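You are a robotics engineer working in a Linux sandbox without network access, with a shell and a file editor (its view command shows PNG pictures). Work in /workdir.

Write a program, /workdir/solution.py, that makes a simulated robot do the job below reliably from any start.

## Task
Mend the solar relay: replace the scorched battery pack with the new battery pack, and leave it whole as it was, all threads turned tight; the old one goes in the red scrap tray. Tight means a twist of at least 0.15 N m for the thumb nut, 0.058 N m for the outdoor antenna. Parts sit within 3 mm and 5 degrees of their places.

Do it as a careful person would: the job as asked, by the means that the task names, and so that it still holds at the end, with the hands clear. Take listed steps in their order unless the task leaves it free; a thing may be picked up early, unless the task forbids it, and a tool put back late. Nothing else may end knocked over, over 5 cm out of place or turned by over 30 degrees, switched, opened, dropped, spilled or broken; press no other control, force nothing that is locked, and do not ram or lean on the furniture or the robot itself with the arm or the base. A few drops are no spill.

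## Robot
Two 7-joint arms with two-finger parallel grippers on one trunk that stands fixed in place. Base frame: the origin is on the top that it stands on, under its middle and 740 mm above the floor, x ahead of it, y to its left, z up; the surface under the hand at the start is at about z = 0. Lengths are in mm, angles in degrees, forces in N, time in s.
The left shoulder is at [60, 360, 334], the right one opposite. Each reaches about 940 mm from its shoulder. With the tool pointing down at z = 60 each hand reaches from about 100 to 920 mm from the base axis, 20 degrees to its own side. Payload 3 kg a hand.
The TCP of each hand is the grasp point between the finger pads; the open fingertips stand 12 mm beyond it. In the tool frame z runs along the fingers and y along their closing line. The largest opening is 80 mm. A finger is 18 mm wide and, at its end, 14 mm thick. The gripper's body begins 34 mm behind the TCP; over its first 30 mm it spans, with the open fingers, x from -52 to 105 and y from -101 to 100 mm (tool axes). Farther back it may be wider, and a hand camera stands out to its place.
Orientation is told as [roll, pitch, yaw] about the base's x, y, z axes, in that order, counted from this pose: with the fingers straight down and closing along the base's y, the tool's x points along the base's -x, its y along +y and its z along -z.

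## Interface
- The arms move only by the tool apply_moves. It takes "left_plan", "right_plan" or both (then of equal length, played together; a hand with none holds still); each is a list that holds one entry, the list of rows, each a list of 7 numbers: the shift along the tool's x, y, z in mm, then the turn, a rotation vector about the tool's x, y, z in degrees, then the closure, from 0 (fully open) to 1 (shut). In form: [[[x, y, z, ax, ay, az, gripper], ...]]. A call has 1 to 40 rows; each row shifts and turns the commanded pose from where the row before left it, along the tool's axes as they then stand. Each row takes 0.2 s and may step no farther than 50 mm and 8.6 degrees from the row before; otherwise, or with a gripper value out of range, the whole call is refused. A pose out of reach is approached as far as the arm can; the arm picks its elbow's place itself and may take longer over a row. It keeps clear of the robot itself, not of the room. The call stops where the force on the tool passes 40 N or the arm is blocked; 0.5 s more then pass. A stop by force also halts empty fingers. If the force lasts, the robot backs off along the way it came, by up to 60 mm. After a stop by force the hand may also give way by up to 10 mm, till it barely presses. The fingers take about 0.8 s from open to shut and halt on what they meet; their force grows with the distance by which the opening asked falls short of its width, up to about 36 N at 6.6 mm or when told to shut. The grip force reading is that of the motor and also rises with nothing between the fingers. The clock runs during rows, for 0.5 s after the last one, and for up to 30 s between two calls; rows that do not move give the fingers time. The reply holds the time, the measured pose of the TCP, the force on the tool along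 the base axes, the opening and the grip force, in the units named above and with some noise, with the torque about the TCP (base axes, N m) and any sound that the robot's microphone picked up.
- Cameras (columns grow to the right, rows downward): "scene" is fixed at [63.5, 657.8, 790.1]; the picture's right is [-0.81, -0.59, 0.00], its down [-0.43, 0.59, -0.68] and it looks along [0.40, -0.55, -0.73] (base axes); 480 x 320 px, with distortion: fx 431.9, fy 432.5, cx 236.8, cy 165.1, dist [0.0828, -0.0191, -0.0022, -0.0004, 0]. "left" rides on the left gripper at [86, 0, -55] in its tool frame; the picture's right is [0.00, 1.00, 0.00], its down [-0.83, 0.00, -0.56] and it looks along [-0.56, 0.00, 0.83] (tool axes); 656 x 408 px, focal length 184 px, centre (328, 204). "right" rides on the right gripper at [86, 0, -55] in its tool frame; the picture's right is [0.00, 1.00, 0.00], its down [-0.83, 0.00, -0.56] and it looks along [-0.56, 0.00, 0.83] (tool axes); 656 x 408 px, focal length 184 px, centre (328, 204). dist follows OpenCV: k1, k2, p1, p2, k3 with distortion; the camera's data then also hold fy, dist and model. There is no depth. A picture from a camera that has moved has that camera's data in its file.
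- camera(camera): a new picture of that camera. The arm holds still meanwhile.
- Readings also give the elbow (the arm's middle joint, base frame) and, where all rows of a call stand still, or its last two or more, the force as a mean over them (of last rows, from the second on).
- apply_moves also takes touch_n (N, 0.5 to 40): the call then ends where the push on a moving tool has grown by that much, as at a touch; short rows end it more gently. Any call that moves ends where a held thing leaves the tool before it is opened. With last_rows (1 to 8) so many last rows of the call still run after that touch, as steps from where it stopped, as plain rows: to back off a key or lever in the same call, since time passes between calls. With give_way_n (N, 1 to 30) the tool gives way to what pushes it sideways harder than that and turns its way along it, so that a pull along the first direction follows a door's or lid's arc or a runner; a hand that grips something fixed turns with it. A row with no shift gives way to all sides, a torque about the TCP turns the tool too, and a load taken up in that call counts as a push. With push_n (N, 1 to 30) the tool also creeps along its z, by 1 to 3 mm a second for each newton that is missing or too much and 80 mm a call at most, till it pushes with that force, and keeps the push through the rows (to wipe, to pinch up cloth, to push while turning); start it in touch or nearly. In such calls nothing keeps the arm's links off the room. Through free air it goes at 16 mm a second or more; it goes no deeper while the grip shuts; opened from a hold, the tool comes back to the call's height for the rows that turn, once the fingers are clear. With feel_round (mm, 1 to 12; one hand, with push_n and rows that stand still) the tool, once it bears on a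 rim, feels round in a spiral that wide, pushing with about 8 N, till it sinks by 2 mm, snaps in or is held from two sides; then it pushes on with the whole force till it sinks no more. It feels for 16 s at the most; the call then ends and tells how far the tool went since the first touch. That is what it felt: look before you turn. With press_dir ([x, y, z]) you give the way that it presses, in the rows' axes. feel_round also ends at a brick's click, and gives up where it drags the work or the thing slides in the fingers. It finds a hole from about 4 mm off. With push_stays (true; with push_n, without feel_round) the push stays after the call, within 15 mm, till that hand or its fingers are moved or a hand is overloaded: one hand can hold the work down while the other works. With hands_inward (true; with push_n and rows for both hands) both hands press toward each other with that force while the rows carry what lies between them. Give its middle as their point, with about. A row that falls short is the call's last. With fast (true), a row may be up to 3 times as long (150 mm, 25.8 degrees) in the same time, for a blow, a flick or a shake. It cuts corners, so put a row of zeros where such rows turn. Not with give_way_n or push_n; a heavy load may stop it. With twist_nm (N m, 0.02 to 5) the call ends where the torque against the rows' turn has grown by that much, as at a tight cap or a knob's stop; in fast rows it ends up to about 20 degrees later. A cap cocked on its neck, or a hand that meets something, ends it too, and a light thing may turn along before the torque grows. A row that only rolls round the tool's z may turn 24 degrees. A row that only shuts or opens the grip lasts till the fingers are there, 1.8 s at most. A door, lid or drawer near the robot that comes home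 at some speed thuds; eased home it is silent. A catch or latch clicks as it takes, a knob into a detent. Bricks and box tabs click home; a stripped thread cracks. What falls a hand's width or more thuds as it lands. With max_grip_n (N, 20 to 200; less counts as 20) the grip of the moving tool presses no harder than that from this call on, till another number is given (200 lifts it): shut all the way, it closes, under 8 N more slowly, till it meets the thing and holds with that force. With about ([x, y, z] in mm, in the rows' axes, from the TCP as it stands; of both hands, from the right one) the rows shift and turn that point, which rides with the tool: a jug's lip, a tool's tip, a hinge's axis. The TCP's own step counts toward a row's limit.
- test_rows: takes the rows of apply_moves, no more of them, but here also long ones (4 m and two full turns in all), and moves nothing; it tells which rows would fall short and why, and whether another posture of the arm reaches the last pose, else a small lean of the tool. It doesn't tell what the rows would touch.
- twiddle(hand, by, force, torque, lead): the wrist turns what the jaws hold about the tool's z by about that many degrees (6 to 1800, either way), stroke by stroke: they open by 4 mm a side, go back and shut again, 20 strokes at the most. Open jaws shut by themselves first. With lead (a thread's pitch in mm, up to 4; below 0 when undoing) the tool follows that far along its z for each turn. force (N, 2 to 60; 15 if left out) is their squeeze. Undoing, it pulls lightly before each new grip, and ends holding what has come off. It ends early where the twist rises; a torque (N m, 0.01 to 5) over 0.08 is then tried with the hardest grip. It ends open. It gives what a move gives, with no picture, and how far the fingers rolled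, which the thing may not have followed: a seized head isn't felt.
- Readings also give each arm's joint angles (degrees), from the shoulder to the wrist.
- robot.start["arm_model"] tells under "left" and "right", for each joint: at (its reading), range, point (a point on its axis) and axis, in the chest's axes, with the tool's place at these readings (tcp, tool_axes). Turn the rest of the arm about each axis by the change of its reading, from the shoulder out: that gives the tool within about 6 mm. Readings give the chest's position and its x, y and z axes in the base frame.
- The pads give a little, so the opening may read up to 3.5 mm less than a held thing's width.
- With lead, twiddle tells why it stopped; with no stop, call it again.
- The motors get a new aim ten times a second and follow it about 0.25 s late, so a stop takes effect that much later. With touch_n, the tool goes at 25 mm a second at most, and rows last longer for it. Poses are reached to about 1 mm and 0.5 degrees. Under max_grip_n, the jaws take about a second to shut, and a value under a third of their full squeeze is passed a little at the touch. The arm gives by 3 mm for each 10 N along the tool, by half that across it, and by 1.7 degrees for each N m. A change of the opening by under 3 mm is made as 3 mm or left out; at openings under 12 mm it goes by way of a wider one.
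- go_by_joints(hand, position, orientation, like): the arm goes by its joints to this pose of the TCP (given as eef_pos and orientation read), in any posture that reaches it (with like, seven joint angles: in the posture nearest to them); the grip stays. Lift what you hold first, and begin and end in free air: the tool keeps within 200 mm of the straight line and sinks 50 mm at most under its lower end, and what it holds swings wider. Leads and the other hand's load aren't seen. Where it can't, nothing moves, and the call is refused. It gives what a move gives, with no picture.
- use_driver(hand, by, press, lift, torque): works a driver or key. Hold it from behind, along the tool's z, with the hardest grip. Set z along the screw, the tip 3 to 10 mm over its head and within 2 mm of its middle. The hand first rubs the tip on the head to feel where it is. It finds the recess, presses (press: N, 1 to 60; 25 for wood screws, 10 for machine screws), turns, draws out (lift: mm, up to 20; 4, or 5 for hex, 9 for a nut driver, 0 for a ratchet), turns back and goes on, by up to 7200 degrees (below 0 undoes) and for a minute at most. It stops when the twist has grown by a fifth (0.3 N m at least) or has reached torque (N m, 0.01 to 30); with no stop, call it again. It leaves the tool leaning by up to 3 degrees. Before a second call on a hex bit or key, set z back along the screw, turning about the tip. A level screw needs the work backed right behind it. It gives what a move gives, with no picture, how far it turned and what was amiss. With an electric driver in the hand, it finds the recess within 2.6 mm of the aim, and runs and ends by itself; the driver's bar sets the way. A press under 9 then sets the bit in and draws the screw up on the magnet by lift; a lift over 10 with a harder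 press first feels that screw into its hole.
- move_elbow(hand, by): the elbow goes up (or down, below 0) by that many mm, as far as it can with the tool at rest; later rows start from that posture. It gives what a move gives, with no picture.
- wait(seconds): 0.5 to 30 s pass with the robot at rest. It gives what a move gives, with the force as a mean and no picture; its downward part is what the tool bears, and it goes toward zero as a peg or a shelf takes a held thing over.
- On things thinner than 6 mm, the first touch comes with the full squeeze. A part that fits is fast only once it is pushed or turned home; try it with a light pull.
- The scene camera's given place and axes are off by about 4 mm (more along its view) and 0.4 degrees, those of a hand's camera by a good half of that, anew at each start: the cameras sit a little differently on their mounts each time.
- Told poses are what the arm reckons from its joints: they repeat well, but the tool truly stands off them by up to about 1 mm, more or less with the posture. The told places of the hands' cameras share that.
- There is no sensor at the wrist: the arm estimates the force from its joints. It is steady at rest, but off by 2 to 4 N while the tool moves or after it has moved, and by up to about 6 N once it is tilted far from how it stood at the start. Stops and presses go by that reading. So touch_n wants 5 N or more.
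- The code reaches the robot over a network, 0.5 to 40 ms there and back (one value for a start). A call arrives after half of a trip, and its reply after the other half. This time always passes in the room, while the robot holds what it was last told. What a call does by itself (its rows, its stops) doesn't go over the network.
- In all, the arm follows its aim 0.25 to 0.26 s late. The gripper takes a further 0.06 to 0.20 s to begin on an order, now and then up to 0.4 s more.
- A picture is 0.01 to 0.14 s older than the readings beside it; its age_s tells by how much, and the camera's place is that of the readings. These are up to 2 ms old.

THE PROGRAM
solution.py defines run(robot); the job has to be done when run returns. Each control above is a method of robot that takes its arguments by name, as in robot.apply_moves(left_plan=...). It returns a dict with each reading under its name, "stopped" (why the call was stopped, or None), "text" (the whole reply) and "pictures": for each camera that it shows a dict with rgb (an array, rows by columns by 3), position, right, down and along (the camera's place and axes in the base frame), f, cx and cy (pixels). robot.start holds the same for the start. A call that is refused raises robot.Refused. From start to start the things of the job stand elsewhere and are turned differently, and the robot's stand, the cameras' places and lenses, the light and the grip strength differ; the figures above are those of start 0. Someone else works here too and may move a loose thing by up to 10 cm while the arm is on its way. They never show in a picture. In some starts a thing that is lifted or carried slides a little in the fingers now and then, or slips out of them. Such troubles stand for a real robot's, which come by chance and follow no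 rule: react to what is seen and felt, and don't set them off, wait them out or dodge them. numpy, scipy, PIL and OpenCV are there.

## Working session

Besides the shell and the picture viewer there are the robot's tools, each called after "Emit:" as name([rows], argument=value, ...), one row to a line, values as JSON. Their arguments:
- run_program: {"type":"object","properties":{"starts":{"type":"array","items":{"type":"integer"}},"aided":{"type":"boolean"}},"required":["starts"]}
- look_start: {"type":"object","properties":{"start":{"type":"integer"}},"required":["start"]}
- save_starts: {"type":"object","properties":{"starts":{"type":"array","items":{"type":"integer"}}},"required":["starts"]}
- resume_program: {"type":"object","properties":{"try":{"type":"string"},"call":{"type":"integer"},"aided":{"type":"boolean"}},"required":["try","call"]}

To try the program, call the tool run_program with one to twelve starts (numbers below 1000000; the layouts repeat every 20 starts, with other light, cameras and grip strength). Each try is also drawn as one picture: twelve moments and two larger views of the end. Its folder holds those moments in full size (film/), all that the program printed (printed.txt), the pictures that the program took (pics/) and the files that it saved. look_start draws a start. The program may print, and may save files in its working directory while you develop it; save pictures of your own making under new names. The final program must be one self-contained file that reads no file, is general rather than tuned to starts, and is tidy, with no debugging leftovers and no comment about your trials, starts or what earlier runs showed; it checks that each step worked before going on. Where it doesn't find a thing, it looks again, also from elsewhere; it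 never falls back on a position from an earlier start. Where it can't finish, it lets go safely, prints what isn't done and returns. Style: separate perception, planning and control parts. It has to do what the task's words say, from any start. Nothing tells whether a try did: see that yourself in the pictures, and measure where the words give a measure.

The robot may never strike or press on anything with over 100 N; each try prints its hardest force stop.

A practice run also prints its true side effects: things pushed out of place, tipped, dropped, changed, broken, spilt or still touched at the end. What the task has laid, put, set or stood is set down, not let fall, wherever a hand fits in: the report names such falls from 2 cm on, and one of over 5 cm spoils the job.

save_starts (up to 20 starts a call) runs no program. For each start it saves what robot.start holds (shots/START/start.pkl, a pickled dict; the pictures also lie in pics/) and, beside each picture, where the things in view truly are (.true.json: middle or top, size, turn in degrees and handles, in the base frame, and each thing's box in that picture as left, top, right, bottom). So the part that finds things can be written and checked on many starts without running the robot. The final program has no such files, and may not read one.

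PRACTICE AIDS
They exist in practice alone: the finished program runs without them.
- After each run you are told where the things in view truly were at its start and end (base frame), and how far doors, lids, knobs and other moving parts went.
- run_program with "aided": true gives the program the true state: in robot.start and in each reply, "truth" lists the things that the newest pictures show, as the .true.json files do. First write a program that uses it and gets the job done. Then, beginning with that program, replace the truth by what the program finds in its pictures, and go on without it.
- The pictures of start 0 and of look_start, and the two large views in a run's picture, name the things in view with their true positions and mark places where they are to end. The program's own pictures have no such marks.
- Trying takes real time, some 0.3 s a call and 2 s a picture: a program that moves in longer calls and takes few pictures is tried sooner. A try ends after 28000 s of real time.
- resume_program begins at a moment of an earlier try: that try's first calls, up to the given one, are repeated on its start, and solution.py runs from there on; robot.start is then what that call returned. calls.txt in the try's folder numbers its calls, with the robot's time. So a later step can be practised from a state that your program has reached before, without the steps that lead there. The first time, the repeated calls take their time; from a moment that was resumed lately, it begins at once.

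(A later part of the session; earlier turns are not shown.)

```bash
cd /workdir && cat src/30_planning.py src/40_control.py
```

```text
# =============================================================================
# Planning
# =============================================================================
# A stance is a pose of the tool as (x, y, z, yaw, lean about its x, lean about its y).
# Its yaw is not wrapped: it tells how far the wrist is wound.

WRIST_IN_TOOL = (0, 0, -215)
CEILING = 480


def upright(x, y, z, yaw):
    return np.array([x, y, z, yaw, 0.0, 0.0])


def changed(stance, z=None, yaw=None):
    return np.r_[stance[:2], stance[2] if z is None else z, stance[3] if yaw is None else yaw, stance[4:]]


def backed(stance, distance):
    """The stance drawn back along the tool's axis."""
    return np.r_[tool_pose(stance) @ (0, 0, -distance), stance[3:]]


def lean_of(tool):
    return 180 - tool.tilt


def tool_pose(stance):
    return Pose(turn([0, 0, stance[3]]) @ DOWN @ turn([stance[4], stance[5], 0]), stance[:3])


def stance_of(pose, near_yaw):
    down = -pose.R[2]
    axis = np.cross(down, (0, 0, 1))
    lean = unit(axis) * math.degrees(math.atan2(np.linalg.norm(axis), down[2]))
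    yaw = Pose(pose.R @ turn(lean).T @ DOWN).yaw
    return np.r_[pose.t, near_yaw + wrap(yaw - near_yaw), lean[:2]]


def between(start, goal, step):
    """Stances from start to goal, close enough for one row each."""
    gap = np.asarray(goal) - start
    n = max(1, math.ceil(np.linalg.norm(gap[:3]) / step), math.ceil(np.linalg.norm(gap[3:]) / 8.2))
    return list(np.linspace(start, goal, n + 1)[1:])


class Reach:
    """Where one arm works well with the tool pointing down."""

    NEAR, FAR, CAMERA_NEAR, OTHER_NEAR = 285, 788, 228, 226
    WRIST = (-190, 100)

    def __init__(self, side):
        self.refused = []
        self.sign = 1 if side == "left" else -1
        self.shoulder = np.array([60.0, 360.0 * self.sign])
        self.rest = upright(280, 670 * self.sign, 380, 50 * self.sign)

    def distance(self, place):
        return np.linalg.norm(np.asarray(place)[..., :2] - self.shoulder, axis=-1)

    def bearing(self, place):
        way = np.asarray(place)[..., :2] - self.shoulder
        return np.degrees(np.arctan2(way[..., 1], way[..., 0]))

    def place_at(self, distance, bearing):
        return self.shoulder + distance * np.array([math.cos(math.radians(bearing)), math.sin(math.radians(bearing))])

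    def yaw_at(self, place, wrist):
        return self.bearing(place) + self.sign * wrist

    def wrist(self, stance):
        return self.sign * (stance[3] - self.bearing(stance))

    def stance_for(self, tool):
        """The stance for a pose of the tool, with the wrist wound to lie nearest to the middle of its range."""
        return stance_of(tool, self.yaw_at(tool.t, sum(self.WRIST) / 2))

    def allows(self, stance, margin=0):
        wrist, camera = tool_pose(stance) @ [WRIST_IN_TOOL, (113, 0, -50)]
        return (self.NEAR + margin <= self.distance(wrist) <= self.FAR - margin
                and self.WRIST[0] <= self.wrist(stance) <= self.WRIST[1] and self.distance(camera) >= self.CAMERA_NEAR)

    def is_roomy(self, stance):
        """Whether the wrist keeps well off the other arm's shoulder."""
        return self.distance(tool_pose(stance) @ WRIST_IN_TOOL * (1, -1, 1)) >= self.OTHER_NEAR

    def has_refused(self, stance):
        """Whether the arm has already failed to get to a stance like this one."""
        return any((np.abs(stance - other) < (20, 20, 60, 35, 15, 15)).all() for other in self.refused)

    def nearest(self, place, margin=90):
        """The place nearest to the given one where the wrist may turn all round."""
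        return self.place_at(np.clip(self.distance(place), self.NEAR + margin, self.FAR - margin), self.bearing(place))


def slab(x0, x1, y0, y1, z):
    x, y = np.meshgrid(*[np.linspace(a, b, math.ceil(abs(b - a) / 9) + 1) for a, b in ((x0, x1), (y0, y1))])
    return np.c_[x.ravel(), y.ravel(), np.full(x.size, z)]


@functools.lru_cache(64)
def hand_points(opening, least=None):
    """Points on the underside of gripper, camera and fingers, in the tool frame.

    least: the narrowest opening that the fingers pass through, if they move.
    """
    slabs = [slab(-26, 26, -101, 101, -34), slab(-33, 33, -101, 101, -48),
             slab(-53, -26, -17, 17, -44), slab(26, 114, -35, 35, -46)]
    inner = (opening if least is None else least) / 2
    for side in (1, -1):
        slabs += [slab(-9, 9, side * inner, side * (opening / 2 + outer), z)
                  for outer, z in ((14, 12), (21, -6), (40, -20))]
    return np.vstack(slabs)


def footprint(model):
    """Points that cover a model's underside."""
    low, high = model.corners.min(0), model.corners.max(0)
    return slab(low[0], high[0], low[1], high[1], low[2])


WRIST_POINTS = np.vstack([ring(50, -80), ring(63, -130), ring(63, -180), ring(110, -230), ring(110, -300)])


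def slack(heights, stance, points):
    """By how much points that ride with the tool clear what is under them."""
    if math.hypot(*stance[4:]) > 20:
        points = np.vstack([points, WRIST_POINTS])
    points = tool_pose(stance) @ points
    return float((points[:, 2] - cell_values(heights, points)).min())


def swing(reach, start, goal):
    """Stances a third of a row apart that swing round the shoulder from start to goal."""
    ends = np.array([[reach.distance(s), reach.bearing(s), *s[2:]] for s in (start, goal)])
    length = math.hypot(ends[1, 0] - ends[0, 0], ends[:, 0].max() * math.radians(ends[1, 1] - ends[0, 1]))
    rows = max(1, math.ceil(length / 34), math.ceil(np.linalg.norm(goal[3:] - start[3:]) / 8.1))
    return [np.r_[reach.place_at(*row[:2]), row[2:]] for row in np.linspace(*ends, 3 * rows + 1)[1:]]


def route(reach, corners, heights, points, floor):
    """Stances past these corners, no higher than the things below demand and no lower than floor."""
    start, goal = corners[0], corners[-1]
    path = [start, *[stance for a, b in zip(corners, corners[1:]) for stance in swing(reach, a, b)]]
    need = np.array([stance[2] - slack(heights, stance, points) + 10 for stance in path])
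    need = np.array([need[max(0, i - 4):i + 5].max() for i in range(0, len(need), 3)])
    need = np.minimum(np.maximum.accumulate(need), np.maximum.accumulate(need[::-1])[::-1])
    gone = np.arange(len(need)) * 25
    z = np.max([need, np.full(len(need), floor), start[2] - gone, goal[2] - gone[::-1]], axis=0)
    path = [start, *[changed(stance, z=height) for stance, height in zip(path[::3], z)], goal]
    return [stance for a, b in zip(path, path[1:]) if np.abs(b - a).max() > 0.01 for stance in between(a, b, 45)]


def routes(reach, start, goal, heights, points, floor):
    """Ways from start to goal, short and low ones first. The wrist turns on the way or at one place."""
    def wound(place, like):
        return np.r_[place[:2], like[2], reach.yaw_at(place, reach.wrist(like)), like[4:]]

    bearing = (reach.bearing(start) + reach.bearing(goal)) / 2
    places = [start, goal, reach.place_at(420, bearing), reach.place_at(600, bearing)]
    plans = [[start, goal], *[[start, wound(place, start), wound(place, goal), goal] for place in places]]
    ways = [route(reach, corners, heights, points, floor) or [goal] for corners in plans]
    costs = [(max(stance[2] for stance in way), len(way)) for way in ways]
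    order = sorted(range(len(ways)), key=lambda i: costs[i][0] / 8 + costs[i][1])
    return [ways[i] for i in order if costs[i][0] < CEILING]


def is_inside(points, model, margin):
    return any((points @ solid.normals.T < solid.offsets + margin).all(1).any() for solid in model.solids)


class Planner:
    """Chooses how to grip one part and where to put it next, on its way to "relay", "tray" or "table"."""

    COMFORT = 35

    def __init__(self, scene, part, goal, main, helper):
        self.scene, self.part, self.goal, self.main, self.helper = scene, part, goal, main, helper
        self.heights = height_map(scene.things(part))
        self.roomy = grown(self.heights, 12)
        self.round_relay = height_map(scene.things(part, *scene.relay()))
        self.usual_grips = [grip for grip in part.upright_grips() if not grip.cost]
        self.spots = functools.cache(lambda: self.free_spots(15) + self.free_spots(50))
        self.goes_direct = functools.cache(lambda reach, grip: bool(self.direct(reach, grip)))

    def stance(self, reach, tool, heights, opening):
        """The stance for a pose of the tool, or None if it is out of reach or not clear."""
        if lean_of(tool) > 56:
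            return None
        stance = reach.stance_for(tool)
        clear = reach.allows(stance) and slack(heights, stance, hand_points(opening)) > 1.5
        return stance if clear and not reach.has_refused(stance) else None

    def variants(self, pose, in_slot=False):
        """The poses of a round part that are as good as this one."""
        if self.part.model.period:
            return [pose]
        return [pose @ Pose.flat(0, 0, 0, yaw) for yaw in (self.part.yaws if in_slot else ALL_ROUND)]

    # ----- where to put it -----

    def free_spots(self, ease):
        """Poses on bare wood, the best first, that leave room for the hand wherever it has yet to work."""
        scene, part = self.scene, self.part
        free = scene.wood & (self.heights == 0)
        room = cv2.distanceTransform(free.astype(np.uint8), cv2.DIST_L2, 5) * CELL
        loose = [other for other in scene.parts if other is not part and other.where in ("table", "astray")]
        keep_off = [(other.centre, other.opening / 2 + 45) for other in loose]
        if part.model.height > 40:
            sooner = [other for other in loose if scene.parts.index(other) > scene.parts.index(part)]
            keep_off += [(scene.base.pose @ (*stud, 0), 140) for stud in STUDS]
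            keep_off += [(other.centre, 140) for other in [scene.tray, *sooner]]
        for place, radius in keep_off:
            room[np.linalg.norm(CELLS - place[:2], axis=-1) < radius - ease] = 0
        places = CELLS[::4, ::4][room[::4, ::4] > 15]
        cramped = sum(np.maximum(0, 240 - np.linalg.norm(places - fixture.centre[:2], axis=1)) for fixture in FIXTURES)
        way = np.linalg.norm(places - scene.base.centre[:2], axis=1) + 2 * cramped
        spots = []
        for yaw in range(0, 360 if part.model.period else 1, 20):
            covered = (Pose.flat(0, 0, 0, yaw) @ footprint(part.model))[:, :2]
            least = cell_values(room, places[:, None] + covered).min(1)
            cost = way + 3 * np.maximum(0, 50 - least)
            cost += 0.7 * abs(wrap(yaw - part.pose.yaw)) * bool(part.model.period)
            spots += [(c, *place, yaw) for c, place in zip(cost[least > 15], places[least > 15])]
        return [Pose.flat(x, y, 0, yaw) for _, x, y, yaw in sorted(spots)[:1200]]

    def landing(self, grip):
        """The pose nearest to upright in which a grip can set the part down on an empty table, and its cost.

        A squat part may be let go a little tipped: it settles by itself.
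        """
        part, points = self.part, hand_points(grip.opening)
        for rank, way in enumerate(part.ways):
            for tip in (0,) if part.model is ANTENNA else (0, 6, -6, 12, -12, 18, -18):
                pose = resting(part.model, way @ turn(tip * grip.pose.R[:, 1]))
                tool = pose @ grip.pose
                if lean_of(tool) < 56 and abs(tool.R[2, 1]) < 0.1 and (tool @ points)[:, 2].min() > 1.5:
                    return pose, 500 * rank + 8 * abs(tip) + lean_of(tool)
        return None, math.inf

    def direct(self, reach, grip):
        """Pairs of stance and target with which this grip takes the part straight to the relay or the tray."""
        part, scene = self.part, self.scene
        if self.goal == "relay" and reach is self.main and grip.proper:
            options = [(self.stance(reach, target @ grip.pose, self.round_relay, part.opening), target)
                       for target in self.variants(scene.base.pose @ part.slot, True)]
            return [option for option in options if option[0] is not None]
        if self.goal == "tray" and lean_of(grip.pose) < 1:
            for lean, x, yaw in itertools.product((0, 16, -16), (0, -22, 22), (0, 180, 90, 270)):
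                target = scene.tray.pose @ Pose.flat(x, 0, TRAY_FLOOR, yaw) @ resting(part.model, turn([0, lean, 0]))
                stance = self.stance(reach, target @ grip.pose, self.heights, grip.width + 8)
                if stance is not None and reach.is_roomy(stance) and not (x and yaw % 180):
                    return [(stance, target)]
        return []

    def leads_on(self, spot):
        """Whether the part, standing upright at a spot, is easily picked up again and taken to its goal."""
        for reach in (self.main, self.helper) if self.goal == "tray" else (self.main,):
            for stance, grip in self.picks(reach, spot, self.roomy, self.usual_grips):
                if reach.allows(stance, self.COMFORT) and (self.goal == "table" or self.goes_direct(reach, grip)):
                    return True
        return False

    def aside(self, reach, grip):
        """Pairs of stance and target with which this grip sets the part down at the best spot on the table."""
        lying, _ = self.landing(grip)
        for spot in self.spots() if lying else ():
            if reach.NEAR < reach.distance(spot.t) < reach.FAR:
                options = [(self.stance(reach, place @ lying @ grip.pose, self.roomy, grip.opening), place @ lying)
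                           for place in self.variants(spot)]
                options = [(stance, target) for stance, target in options
                           if stance is not None and reach.is_roomy(stance) and reach.allows(stance, self.COMFORT)]
                if options and self.leads_on(spot):
                    return options
        return []

    def put(self, reach, grip, wrist):
        """Where the held part goes next, as (where, stance, target) with the wrist near an angle; or None."""
        options = self.direct(reach, grip)
        where, options = (self.goal, options) if options else ("table", self.aside(reach, grip))
        return (where, *min(options, key=lambda option: abs(reach.wrist(option[0]) - wrist))) if options else None

    # ----- how to take it -----

    def picks(self, reach, pose, heights, grips, in_slot=False):
        """Pairs of stance and grip that are feasible on the part at a pose."""
        for variant in self.variants(pose, in_slot):
            for grip in grips:
                stance = self.stance(reach, variant @ grip.pose, heights, grip.opening)
                if stance is not None:
                    yield stance, grip

    def safe_leaning_grips(self):
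        """The leaning grips in which the hand touches the part with its pads only."""
        model = self.part.model
        return [grip for grip in self.part.leaning_grips()
                if (grip.pose.inverse() @ model.corners)[:, 2].min() > -30
                and not is_inside(grip.pose @ hand_points(grip.width + 5), model, 1)]

    def pick(self, start):
        """The best (reach, stance, grip) from which the part can be put somewhere useful, or None."""
        part, in_slot = self.part, self.part.where in ("relay", "studs")
        if in_slot:
            return self.best_pick([self.main], self.round_relay, self.usual_grips, start, in_slot)
        reaches = [self.main, self.helper]
        return (self.best_pick(reaches, self.heights, part.upright_grips(part.where == "table"), start)
                or self.best_pick(reaches, self.heights, self.safe_leaning_grips(), start))

    def best_pick(self, reaches, heights, grips, start, in_slot=False):
        landing_cost = functools.cache(lambda grip: self.landing(grip)[1])
        options = []
        for reach in reaches:
            for stance, grip in self.picks(reach, self.part.pose, heights, grips, in_slot):
                wrist = reach.wrist(stance)
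                cost = (grip.cost + landing_cost(grip) + 2 * abs(stance[4]) + abs(stance[5])
                        + 0.5 * abs(wrist + 45) + 0.15 * abs(wrist - reach.wrist(start))
                        + 400 * (not self.goes_direct(reach, grip)) + 120 * (reach is self.helper)
                        + 600 * (not reach.allows(stance, self.COMFORT) or not reach.is_roomy(stance)))
                options.append((cost, reach, stance, grip))
        tried = set()
        for cost, reach, stance, grip in sorted(options, key=lambda option: option[0]):
            if cost < math.inf and (reach, grip) not in tried and len(tried) < 12:
                tried.add((reach, grip))
                if self.goes_direct(reach, grip) or self.aside(reach, grip):
                    return reach, stance, grip
        return None


# =============================================================================
# Control
# =============================================================================


class Arm:
    """One arm. It keeps the commanded pose, to which the rows are relative."""

    def __init__(self, robot, side):
        self.robot, self.side, self.reply = robot, side, robot.start
        self.reach, self.mount = Reach(side), Mount()
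        self.opening, self.heard = self.width, ""
        self._take_measured(self.reach.yaw_at(self.read("eef_pos"), self.read("joint angles")[6]))

    def read(self, name):
        return self.reply[f"{self.side}_{name}"]

    @property
    def measured(self):
        R = Rotation.from_euler("xyz", self.read("orientation"), degrees=True).as_matrix()
        return Pose(R @ DOWN, self.read("eef_pos"))

    @property
    def width(self):
        return self.read("grip_width")

    def look(self):
        picture = self.robot.camera(camera=self.side)["pictures"][self.side]
        return View(picture, self.mount, self.measured.t, self.width)

    def _take_measured(self, near_yaw):
        self.commanded = self.measured
        self.stance = stance_of(self.commanded, near_yaw)

    def _rows(self, stances):
        """Rows that lead through the stances, and the pose that they end at."""
        rows, pose = [], self.commanded
        for stance in stances:
            step = pose.inverse() @ tool_pose(stance)
            shift, spin = np.round(step.t, 1), np.round(Rotation.from_matrix(step.R).as_rotvec(degrees=True), 2)
            if abs(spin[2]) > 8.5 and np.linalg.norm(shift[:2]) < 0.5:
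                shift[:2] = spin[:2] = 0
            pose = pose @ Pose(turn(spin), shift)
            rows.append([*map(float, shift), *map(float, spin), float(np.clip(1 - self.opening / 80, 0, 1))])
        return rows, pose

    def can_follow(self, stances):
        rows, _ = self._rows(stances[::-math.ceil(len(stances) / 40)][::-1])
        try:
            return "fall short" not in self.robot.test_rows(**{f"{self.side}_plan": [rows]})["text"]
        except self.robot.Refused:
            return False

    def _resume(self, stances):
        """After a stop, take up the commanded pose where the arm has got to."""
        if "row's line" in (self.reply["stopped"] or ""):
            way = unit(stances[-1][:3] - stances[0][:3])
            self.stance = np.r_[stances[0][:3] + way * ((self.measured.t - stances[0][:3]) @ way), stances[-1][3:]]
            self.commanded = tool_pose(self.stance)
        else:
            wound = self.reach.yaw_at(self.measured.t, self.read("joint angles")[6])
            self._take_measured(np.clip(wound, *sorted((stances[0][3], stances[-1][3]))))

    def play(self, stances, **guards):
        """Pass through the stances, one row each. True if a stop ended the move early."""
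        for first in range(0, len(stances), 40):
            part = [self.stance, *stances[first:first + 40]]
            rows, self.commanded = self._rows(part[1:])
            self.stance = np.array(part[-1], float)
            self.reply = self.robot.apply_moves(**{f"{self.side}_plan": [rows]}, **guards)
            self.heard += self.reply["text"].partition("heard:")[2]
            if self.reply["stopped"] or "out of reach" in self.reply["text"]:
                self._resume(part)
                if "left the tool" in self.reply["text"]:
                    raise Lost()
                return True
        return False

    def raise_elbow(self):
        """Turning the wrist lets the elbow wander sideways, toward the other arm; bring it back up."""
        way, elbow = unit(self.stance[:2] - self.reach.shoulder), self.read("elbow")[:2] - self.reach.shoulder
        if abs(way[0] * elbow[1] - way[1] * elbow[0]) > 110:
            self.reply = self.robot.move_elbow(hand=self.side, by=200)

    def travel(self, stances):
        """Follow a way through free air and come to rest at its end."""
        if self.play([*stances, stances[-1]]) or np.linalg.norm(self.measured.t - stances[-1][:3]) > 6:
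            self.reach.refused.append(stances[-1])
            raise Blocked()

    def move(self, goal, step=40.0):
        self.travel(between(self.stance, goal, step))

    def rise(self, z, step=20.0):
        if z > self.stance[2]:
            self.move(changed(self.stance, z=z), step)

    def feel_down(self, legs, force):
        """Go down by legs of (height, step) till the push grows by `force`. True on a touch."""
        stances = [self.stance]
        for z, step in legs:
            if z < stances[-1][2]:
                stances += between(stances[-1], changed(self.stance, z=z), step)
        return self.play(stances[1:], touch_n=force)

    def grip(self, opening):
        self.opening = opening
        self.play([self.stance])

    def roll(self, angle, pitch=0.0, step=23.0, **guards):
        """Turn about the tool's axis, clockwise from above, sinking by `pitch` a turn. True if stopped."""
        goal = changed(self.stance, z=self.stance[2] - pitch * angle / 360, yaw=self.stance[3] - angle)
        return self.play(list(np.linspace(self.stance, goal, math.ceil(abs(angle) / step) + 1)[1:]), **guards)

    def turn_about(self, axis, angle):
        """Screw the tool clockwise about an upright axis that need not be its own."""
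        start, first = self.stance, Pose.flat(*axis[:2]).inverse() @ tool_pose(self.stance)
        self.play([stance_of(Pose.flat(*axis[:2], -PITCH * a / 360, -a) @ first, start[3] - a)
                   for a in np.linspace(0, angle, math.ceil(abs(angle) / 8) + 1)[1:]])

    def wind(self, angle, sweep, opening, **guards):
        """Turn a threaded part by regripped strokes between two yaws. Returns the angle that a stop left undone."""
        first, last = sweep[::-1] if angle > 0 else sweep
        while abs(angle) > 1:
            if abs(last - self.stance[3]) < min(abs(angle), 40):
                self.grip(opening)
                self.roll(self.stance[3] - first)
            if self.opening:
                self.grip(0)
            yaw = self.stance[3]
            stopped = self.roll(math.copysign(min(abs(angle), abs(last - yaw)), angle), PITCH, **guards)
            angle -= yaw - self.stance[3]
            if stopped:
                return angle
        return 0

    def twiddle(self, angle, torque):
        """Screw on gently. True if the twist has risen to the torque; the jaws end open."""
        self.reply = self.robot.twiddle(hand=self.side, by=angle, force=15, torque=torque, lead=PITCH)
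        self._take_measured(self.stance[3])
        self.opening = self.width
        return "rose to the torque" in self.reply["text"]
```

```bash
cd /workdir && cat src/22_search.py src/24_table.py src/26_scene.py
```

```text
def resting(model, R):
    """The pose in which a model, turned by R, lies on the table with its middle over the origin."""
    corners = model.corners @ R.T
    middle = R @ model.centre
    return Pose(R, (-middle[0], -middle[1], -corners[:, 2].min()))


def probes(things):
    """Sample points for a quick test of a pose: places, normals, colour classes and weights.

    Points with a negative weight lie just outside the outline, where the main colour has to end.
    """
    random = np.random.default_rng(0)
    points, normals, colours = [], [], []
    solids = [(thing.pose, solid) for thing in things for solid in thing.model.solids]
    areas = [[np.linalg.norm(np.cross(f, np.roll(f, -1, 0)).sum(0)) for f in s.faces] for _, s in solids]
    density = 1500 / sum(map(sum, areas))
    for (pose, solid), sizes in zip(solids, areas):
        for index, (face, normal) in enumerate(zip(solid.faces, solid.normals @ pose.R.T)):
            if normal[2] > -0.3:
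                n = random.poisson(sizes[index] * density * (0.4 + max(0, normal[2])))
                local = random.dirichlet(np.full(len(face), 1.5 / len(face)), n) @ face
                local += 0.1 * (face.mean(0) - local)
                points.append(pose @ local)
                normals.append(np.tile(normal, (n, 1)))
                colours.append(solid.colour_at(local, np.full(n, index == 1)))
    points, normals, colours = np.vstack(points), np.vstack(normals), np.concatenate(colours)
    bare = colours < ANY
    for pose, solid in solids:
        bare &= ((pose.inverse() @ (points + 2 * normals)) @ solid.normals.T > solid.offsets).any(1)
    chosen, weights = [], []
    for colour in np.unique(colours[bare]):
        own = random.permutation(np.flatnonzero(bare & (colours == colour)))
        chosen += list(own[:24])
        weights += [len(own) ** 0.3 / len(own[:24])] * len(own[:24])
    body = things[0].pose @ things[0].model.corners
    angles = np.arange(12) * np.pi / 6
    outward = np.c_[np.cos(angles), np.sin(angles), np.zeros(12)]
    planes = ConvexHull(body[:, :2]).equations
    slope = outward[:, :2] @ planes[:, :2].T
    reach = np.where(slope > 1e-6, -planes[:, 2] / np.maximum(slope, 1e-6), np.inf).min(1)
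    foot = outward * (reach + 4 + 0.06 * things[0].model.radius)[:, None]
    return (np.vstack([points[chosen], foot, foot + (0, 0, body[:, 2].max())]),
            np.vstack([normals[chosen], outward, -outward]),
            np.r_[colours[chosen], np.full(24, things[0].model.colour)], np.r_[weights, np.full(24, -1.0)])


def usable_pixels(view, others, colour):
    """Mask of the pixels that show neither the hand nor a known thing that could be mistaken."""
    columns, rows = view.size // 4
    pixels = np.mgrid[:rows, :columns][::-1].reshape(2, -1).T * 4 + 1.5
    _, colours, owner = view.cast(pixels, others)
    printed = [i for i, thing in enumerate(others) if thing.model is LEAFLET]
    hidden = (colours == HAND) | (colours == colour) | np.isin(owner, printed)
    mask = cv2.erode((~hidden).reshape(rows, columns).astype(np.uint8), np.ones((2, 2), np.uint8))
    return cv2.resize(mask, tuple(int(n) for n in view.size), interpolation=cv2.INTER_NEAREST) > 0


def look_up(view, layer, points):
    """Values of a per-pixel layer where these points show; 0 outside the picture."""
    pixels = view.project(points)
    index = np.clip(np.rint(pixels), 0, view.size - 1).astype(int)
    return layer[index[..., 1], index[..., 0]] * view.contains(pixels)


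def quick_scores(probe, places, yaw, views, masks):
    """How well the sample points match the pictures at each place, for one yaw."""
    points, normals, colours, weights = probe
    R = turn([0, 0, yaw]).T
    points, normals = (places[:, None] + points @ R).astype(np.float32), normals @ R
    total, seen = np.zeros(len(places)), np.zeros(len(places))
    for view, mask in zip(views, masks):
        facing = ((view.camera.t - points) * normals).sum(-1) > 0
        valid = facing & look_up(view, mask, points)
        match = view.fit_at(colours, view.project(points)) * valid
        inner, outer = np.maximum(weights, 0), np.maximum(-weights, 0)
        share = (valid @ inner) / np.maximum(facing @ inner, 1e-6)
        score = match @ inner / np.maximum(valid @ inner, 1e-6) - 0.6 * (match @ outer) / np.maximum(valid @ outer, 1)
        total += score * share ** 2
        seen += share ** 2
    return total / (seen + 0.3)


def square(middle, span, step):
    """Places on the table round a middle."""
    grid = np.mgrid[-span:span:step, -span:span:step].reshape(2, -1).T + middle[:2]
    return np.c_[grid, np.zeros(len(grid))]


def search(things, views, others, middle, span, ways=None, lift=None, spread=RESTING, tries=5):
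    """Look for `things`, one rigid body, up to `span` from a place. Returns the fits, the best first.

    ways: poses in which it may lie, if not as now. lift: raises places on the table to where it may rest.
    """
    model = things[0].model
    step = max(3.5, model.radius / 10)
    grid = lift(square(middle, span, step)) if lift else square(middle, span, step)
    masks = [usable_pixels(view, others, model.colour) for view in views]
    blurred = [cv2.blur(view.fit[model.colour] * mask, (5, 5)) for view, mask in zip(views, masks)]
    guesses = []
    ways = ways or [Pose.flat(0, 0, things[0].pose.t[2])]
    for lying in ways:
        body = [t.at(lying @ things[0].pose.inverse() @ t.pose) for t in things]
        probe = probes(body)
        main = probe[0][(probe[2] == model.colour) & (probe[3] > 0)]
        spots = grid[:, None] + (main[:8] - main.mean(0)) * 0.3 + main.mean(0)
        hits = sum(look_up(view, layer, spots).mean(1) for view, layer in zip(views, blurred))
        chances = sum(look_up(view, mask, spots).mean(1) for view, mask in zip(views, masks))
        likely = np.argsort(-hits / (chances + 0.3))[:1200]
        places = grid[likely[(hits / (chances + 0.3))[likely] > 0.12]]
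        if not len(places):
            continue
        period = model.period if abs(lying.R[2, 2]) > 0.99 else 360
        yaws = np.arange(0, max(period, 1), 10)
        scores = np.array([quick_scores(probe, places, yaw, views, masks) for yaw in yaws])
        for _ in range(tries):
            i, j = np.unravel_index(scores.argmax(), scores.shape)
            close = places[j] + np.mgrid[-2:3, -2:3, :1].reshape(3, -1).T * step / 3
            fine = {yaw: quick_scores(probe, close, yaw, views, masks) for yaw in yaws[i] + np.arange(-6, 7, 3)}
            yaw = max(fine, key=lambda y: fine[y].max())
            place = Pose.flat(*close[fine[yaw].argmax()], yaw)
            guesses.append((fine[yaw].max(), [t.at(place @ t.pose) for t in body]))
            near = np.linalg.norm(places - places[j], axis=1) < 0.6 * model.radius
            scores[np.ix_(np.abs(wrap(yaws - yaws[i], period or 360)) < 45, near)] = -1
    guesses.sort(key=lambda guess: -guess[0])
    fits = [fit_pose(body, views, others, spread, reaches=(6, 4, 3, 2))
            for score, body in guesses[:tries + len(ways)] if score > 0.6 * guesses[0][0] > 0]
    return sorted(fits, key=lambda fit: -fit.quality)


CELL = 4.0
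CORNER = np.array([-100.0, -700.0])
CELLS = np.mgrid[:250, :375].transpose(1, 2, 0) * CELL + CORNER


def cell_values(raster, points):
    index = np.clip(np.rint((points[..., :2] - CORNER) / CELL), 0, np.array(raster.shape) - 1).astype(int)
    return raster[index[..., 0], index[..., 1]]


def grown(raster, by):
    size = 2 * round(by / CELL) + 1
    return cv2.dilate(raster, cv2.getStructuringElement(cv2.MORPH_ELLIPSE, (size, size)) if size > 3 else None)


def tops(thing):
    """Raster of how high a thing stands over the table."""
    near = np.linalg.norm(CELLS - thing.centre[:2], axis=-1) < thing.model.radius + CELL
    sky = np.r_[thing.centre[:2], 1e5]
    rays = unit(np.c_[CELLS[near], np.zeros(near.sum())] - sky)
    reach = np.min([solid.hit(thing.pose.inverse() @ sky, rays @ thing.pose.R)[0]
                    for solid in thing.model.solids], axis=0)
    raster = np.zeros(CELLS.shape[:2], np.float32)
    raster[near] = np.maximum(sky[2] + reach * rays[:, 2], 0)
    return raster


@functools.cache
def surroundings():
    """Raster of the robot's own posts and of what lies beyond the table."""
    raster = np.max([tops(fixture) for fixture in FIXTURES], axis=0)
    raster[(CELLS[..., 1] < -520) | (CELLS[..., 0] > 800)] = 320
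    return raster


def height_map(things):
    """Raster of how high anything stands over the table, a little oversize."""
    raster = np.max([surroundings(), *[grown(tops(thing), 4) if thing.model is LEAFLET else tops(thing)
                                       for thing in things]], axis=0)
    return grown(raster + np.float32(3) * (raster > 0), 4)


def bare_wood(views):
    """Raster of the table top: true where some picture shows bare wood."""
    points = np.dstack([CELLS, np.zeros(CELLS.shape[:2])])
    seen = [look_up(view, cv2.blur(view.fit[WOOD], (3, 3)) * usable_pixels(view, [], HAND), points) for view in views]
    wood = (np.max(seen, axis=0) > 0.5).astype(np.uint8)
    return cv2.morphologyEx(wood, cv2.MORPH_OPEN, np.ones((3, 3), np.uint8)) > 0


def find_leaflet(wood, views):
    """The standing leaflet hides a strip of wood, with bare wood before it and at both ends."""
    along = np.linspace(-200, 200, 21)
    hidden = np.array([(x, y, 0) for x in along for y in (-90, -70, -40)])
    before = np.array([(x, -103, 0) for x in along])
    beside = np.array([(x, y, 0) for x in (-220, 220) for y in (-100, -90, -75)])
    places = CELLS[110:230:2, 50:300:2].reshape(-1, 2)
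    best, pose = 0.0, None
    for yaw in range(-130, -49, 2):
        share = [cell_values(wood, places[:, None] + (Pose.flat(0, 0, 0, yaw) @ points)[:, :2]).mean(1)
                 for points in (hidden, before, beside)]
        score = (1 - share[0]) ** 2 * share[1] * (0.2 + 0.8 * share[2])
        if score.max() > best:
            best, pose = score.max(), Pose.flat(*places[score.argmax()], 0, yaw)
    if best < 0.35:
        return None
    return fit_pose([Thing("leaflet", LEAFLET, pose)], views, reaches=(12, 8, 5, 3)).things[0]


FOUND = 0.3


def best(*fits):
    return max(fits, key=lambda fit: fit.quality)


def settled(part, pose, floor):
    """The pose in which a part comes to rest on a floor if it is let go a little tipped."""
    way = max(part.ways, key=lambda way: way[2] @ pose.R[2])
    yaw = Pose(pose.R @ way.T).yaw
    return Pose.flat(*(pose @ part.model.centre)[:2], floor, yaw) @ resting(part.model, way)


def is_sure(fit):
    return fit.quality > 0.5 or (fit.quality > FOUND and fit.edges > 0.7)


class Scene:
    """What is believed to be where; pictures keep it up to date."""

    def __init__(self):
        self.wood = self.leaflet = None
        self.base, self.tray = Thing("relay", BASE, Pose()), Thing("tray", TRAY, Pose())
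        self.parts = relay_parts()
        self.old_pack, self.new_pack = self.parts[-2:]
        self.new_pack.where = "table"
        self.place_relay(Pose())

    def relay(self):
        """The base with the parts on it, the one that shows most first."""
        fitted = [part for part in self.parts if part.where == "relay"]
        return sorted([self.base, *fitted], key=lambda thing: thing.model is not COVER)

    def things(self, *without):
        everything = [self.leaflet, self.tray, self.base, *[part for part in self.parts if part.where]]
        return [thing for thing in everything if thing not in without]

    def place_relay(self, pose):
        self.base.pose = Pose.flat(*pose.t[:2], 0, pose.yaw)
        for part in self.parts:
            if part.where == "relay":
                part.pose = self.base.pose @ part.slot

    def update(self, body, fit):
        """Take over the place and yaw that a fit gives a resting body."""
        thing, period = body[0], body[0].model.period
        if self.base in body:
            self.place_relay(fit.things[body.index(self.base)].pose)
        elif thing.pose.tilt > 1:
            thing.pose = fit.pose
        else:
            turned = wrap(fit.pose.yaw - thing.pose.yaw, period) if period else 0
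            thing.pose = Pose.flat(*fit.pose.t[:2], thing.pose.t[2], thing.pose.yaw + turned)

    def survey(self, views):
        """Find everything in pictures of the whole table. False if something is missing."""
        self.wood = bare_wood(views)
        self.leaflet = find_leaflet(self.wood, views)
        if self.leaflet is None:
            return False
        relay, mount, middle = self.relay(), views[0].mount, np.array([400, 50])
        trials = []
        for fit in search(relay, views, [self.leaflet], middle, 520):
            mount.error = Pose()
            trials.append((fit_mount(fit.things, views, [self.leaflet]), mount.error))
        fit, mount.error = max(trials, key=lambda trial: trial[0].quality, default=(None, Pose()))
        log("survey", [round(float(f.quality), 2) for f, _ in trials], mount.vector())  # DEV
        if fit is None or fit.quality < FOUND:
            return False
        self.update(relay, fit)
        self.leaflet = fit_pose([self.leaflet], views, relay).things[0]
        known = [self.leaflet, *relay]
        for thing in (self.tray, self.new_pack):
            fits = search([thing], views, known, middle, 520)
            log("survey", thing.name, [round(float(f.quality), 2) for f in fits])  # DEV
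            if not fits or fits[0].quality < FOUND:
                return False
            self.update([thing], fits[0])
            known.append(thing)
        return True

    def calibrate(self, views):
        """Fit a camera's mount and the relay's pose together."""
        relay = self.relay()
        fit = fit_mount(relay, views, self.things(*relay))
        log("calibrate", fit.quality, views[0].mount.vector())  # DEV
        views[0].mount.known = fit.quality > 0.55
        if views[0].mount.known:
            self.update(relay, fit)
        return views[0].mount.known

    def follow(self, thing, views, span=130):
        """Bring a resting thing's pose up to date, searching if it has been moved. False if it isn't seen."""
        body = self.relay() if thing in self.relay() else [thing]
        others = self.things(*body)
        fit = fit_pose(body, views, others)
        if body == [self.new_pack] and thing.pose.tilt < 1:
            fit = best(fit, fit_pose([thing.at(fit.pose @ Pose.flat(0, 0, 0, 180))], views, others))
        if not is_sure(fit) and span and thing.pose.tilt < 1:
            log("  weak", thing.name, fit.quality)  # DEV
            fit = best(fit, *search(body, views, others, body[0].pose.t, span))
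        report("follow", body[0].name, fit, body[0])  # DEV
        if fit.quality < FOUND:
            return False
        self.update(body, fit)
        return True

    def review(self, views, missing):
        """Update all resting things that these pictures show well, but for a missing one."""
        for thing in [self.base, self.tray, *[part for part in self.parts if part.where == "table"]]:
            if thing is not missing and sum(np.linalg.norm(view.camera.t - thing.centre) < 380
                                            and view.contains(view.project(thing.centre), 30) for view in views) > 1:
                self.follow(thing, views)

    def follow_held(self, part, view):
        """Measure how a part sits in the fingers; it is left as believed where the picture doesn't tell."""
        others, axes = self.things(part), view.hand.pose.R
        spread = IN_HAND if part.model.period else ROUND_IN_HAND
        fit = fit_pose([part], [view], others, spread, axes)
        if fit.edges < 0.65:
            log("  weak held", part.name, fit.quality, fit.edges)  # DEV
            slid = best(*[fit_pose([part.at(part.pose.shifted(z=-z))], [view], others, spread, axes) for z in (4, 8, 13)])
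            fit = slid if slid.quality > 1.2 * fit.quality else fit
        report("held", part.name, fit, part)  # DEV
        if fit.edges > 0.5 and fit.area > 0.3:
            part.pose = fit.pose

    def locate(self, part, views, middle, span):
        """Find a part however it has come to lie. False if it isn't seen."""
        others = self.things(part)
        surface = np.max([tops(thing) for thing in others if thing is not self.leaflet], axis=0)
        props = grown(surface, part.model.radius)

        def on_surface(places):
            return places + np.outer(cell_values(surface, places), (0, 0, 1))

        def on_props(places):
            return np.vstack([places[cell_values(props, places) > z] + (0, 0, z) for z in range(0, 80, 8)])

        ways = [resting(part.model, way) for way in part.ways]
        homes = [self.base.pose @ part.slot.shifted(z=part.turns * PITCH) @ Pose.flat(0, 0, 0, yaw) for yaw in (0, 180)]
        fits = [fit_pose([part.at(home)], views, others, LOOSE) for home in homes]
        fit = best(*fits, *search([part], views, others, middle, span, ways, on_surface))
        loosened = fit_pose(fit.things, views, others, FREE)
        log("  locate", part.name, fit.quality, fit.pose.t, fit.pose.tilt, "free", loosened.quality, loosened.pose.tilt)  # DEV
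        if best(fit, loosened).quality < 0.6 and len(on_props(square(middle, span, 8))):
            tips = [(0, 0, 0), (22, 0, 0), (-22, 0, 0), (0, 22, 0), (0, -22, 0), (0, 45, 0), (0, -45, 0)]
            ways = [resting(part.model, turn(tip) @ way) for way in part.ways for tip in tips]
            loosened = best(loosened, *search([part], views, others, middle, span, ways, on_props, FREE))
        if loosened.quality > 1.12 * fit.quality + 0.02:
            fit = loosened
        report("locate", part.name, fit, part)  # DEV
        if fit.quality < FOUND:
            return False
        self.settle(part, fit.pose)
        return True

    def settle(self, part, pose):
        """Note a part's pose, turned as little as its symmetry allows, and tell from it where the part is."""
        if part.model.period == 180:
            pose = min(pose, pose @ Pose.flat(0, 0, 0, 180), key=lambda p: -p.R[:, 0] @ part.pose.R[:, 0])
        elif not part.model.period and 3 < pose.tilt < 177:
            pose = pose @ Pose.flat(0, 0, 0, math.degrees(math.atan2(pose.R[2, 1], pose.R[2, 0])))
        in_slot = (self.base.pose @ part.slot).inverse() @ pose
        in_tray = self.tray.pose.inverse() @ pose @ part.model.centre
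        turned = abs(wrap(in_slot.yaw, 180)) if part.model.period else 0
        if np.linalg.norm(in_slot.t[:2]) < 3.5 and max(in_slot.tilt, turned) < 6 and pose.t[2] < STUD_TOP:
            part.where = "studs"
        elif part is self.old_pack and (np.abs(in_tray) < (62, 42, 26)).all() and abs(wrap(pose.tilt, 90)) < 12:
            part.where = "tray"
        else:
            part.where = "table" if pose.tilt < 1 and abs(pose.t[2]) < 1 else "astray"
        part.pose = pose
        log("  settled", part.where, pose.t, pose.tilt)  # DEV

    def is_seated(self, part, views):
        fit = fit_pose([part], views, self.things(part), LOOSE)
        report("seated", part.name, fit, part)  # DEV
        turned = abs(fit.move.yaw) if part.model.period else 0
        return (fit.quality > FOUND and np.linalg.norm(fit.pose.t - part.pose.t) < 2.5
                and max(turned, fit.pose.tilt) < 4)

    def relay_is_flat(self, view):
        relay = self.relay()
        fit = fit_pose(relay, [view], self.things(*relay), LOOSE)
        report("flat", relay[0].name, fit, relay[0])  # DEV
        return fit.quality > FOUND and fit.pose.tilt < 1.5 and fit.pose.t[2] - relay[0].pose.t[2] < 2
```

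Emit:
run_program(starts=[3,7], aided=true)

```text
start 3: the program crashed; ended at 1031 s after 677 calls; force stops 0; side effects: none; picture: runs/031_start3/film.png
truly, at the start (base frame, mm): relay base middle [186.0, 128.0, 38.0], turned -72.0 degrees; solar cover middle [186.0, 128.0, 47.0], turned -72.0 degrees; new battery pack middle [329.0, 118.0, 10.0], turned -13.0 degrees; thumb nut middle [173.0, 170.0, 75.0], turned -72.0 degrees; thumb nut middle [199.0, 86.0, 75.0], turned -72.0 degrees; outdoor antenna middle [189.0, 202.0, 115.0], turned -72.0 degrees; red scrap tray top [320.0, -94.0, 4.0], turned -58.0 degrees; leaflet middle [576.0, 55.0, 133.0], turned -91.0 degrees; red scrap tray middle [320.0, -94.0, 12.0], turned -58.0 degrees
truly, at the end (base frame, mm): relay base middle [183.0, 128.0, 38.0], turned -70.0 degrees; radio board middle [183.0, 127.0, 54.0], turned -70.0 degrees; solar cover middle [183.0, 127.0, 47.0], turned -70.0 degrees; thumb nut middle [168.0, 169.0, 75.0], turned -130.0 degrees; thumb nut middle [198.0, 86.0, 75.0], turned -131.0 degrees; outdoor antenna middle [184.0, 202.0, 115.0], turned 172.0 degrees; scorched battery pack middle [318.0, -91.0, 14.0], turned -58.0 degrees; red scrap tray top [320.0, -94.0, 4.0], turned -58.0 degrees; red scrap tray middle [320.0, -94.0, 12.0], turned -58.0 degrees; leaflet middle [576.0, 55.0, 133.0], turned -91.0 degrees
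Traceback (most recent call last):
  File "solution.py", line 1909, in run
    _run(PROXY)
    ~~~~^^^^^^^
  File "solution.py", line 1824, in run
    job.mend()
    ~~~~~~~~^^
  File "solution.py", line 1817, in mend
    self.arm.rise(300, 40)
    ~~~~~~~~~~~~~^^^^^^^^^
  File "solution.py", line 1367, in rise
    self.move(changed(self.stance, z=z), step)
    ~~~~~~~~~^^^^^^^^^^^^^^^^^^^^^^^^^^^^^^^^^
  File "solution.py", line 1363, in move
    self.travel(between(self.stance, goal, step))
    ~~~~~~~~~~~^^^^^^^^^^^^^^^^^^^^^^^^^^^^^^^^^^
  File "solution.py", line 1360, in travel
    raise Blocked()
<run_path>.Blocked

start 7: the program ran to its end; ended at 395 s after 274 calls; force stops 0; side effects: re pack old is still touched; picture: runs/031_start7/film.png
truly, at the start (base frame, mm): relay base middle [262.0, -135.0, 38.0], turned -112.0 degrees; solar cover middle [262.0, -135.0, 47.0], turned -112.0 degrees; new battery pack middle [338.0, 163.0, 10.0], turned 31.0 degrees; thumb nut middle [279.0, -94.0, 75.0], turned -112.0 degrees; thumb nut middle [246.0, -176.0, 75.0], turned -112.0 degrees; outdoor antenna middle [312.0, -80.0, 115.0], turned -112.0 degrees; red scrap tray top [227.0, -377.0, 4.0], turned -103.0 degrees; leaflet middle [559.0, -13.0, 133.0], turned -90.0 degrees; red scrap tray middle [227.0, -377.0, 12.0], turned -103.0 degrees
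truly, at the end (base frame, mm): relay base middle [262.0, -134.0, 38.0], turned -112.0 degrees; battery clamp middle [124.0, -125.0, 8.0], turned -100.0 degrees; short sleeve middle [395.0, 36.0, 7.0], turned -15.0 degrees; solar cover middle [444.0, 356.0, 37.0], turned -120.0 degrees; thumb nut middle [349.0, -268.0, 8.0], turned 3.0 degrees; outdoor antenna middle [380.0, -188.0, 48.0], turned 62.0 degrees; scorched battery pack middle [241.0, -85.0, 186.0], turned -113.0 degrees; leaflet middle [559.0, -13.0, 133.0], turned -90.0 degrees; red scrap tray middle [227.0, -377.0, 12.0], turned -103.0 degrees
Not done: there is no place for the old pack.
```

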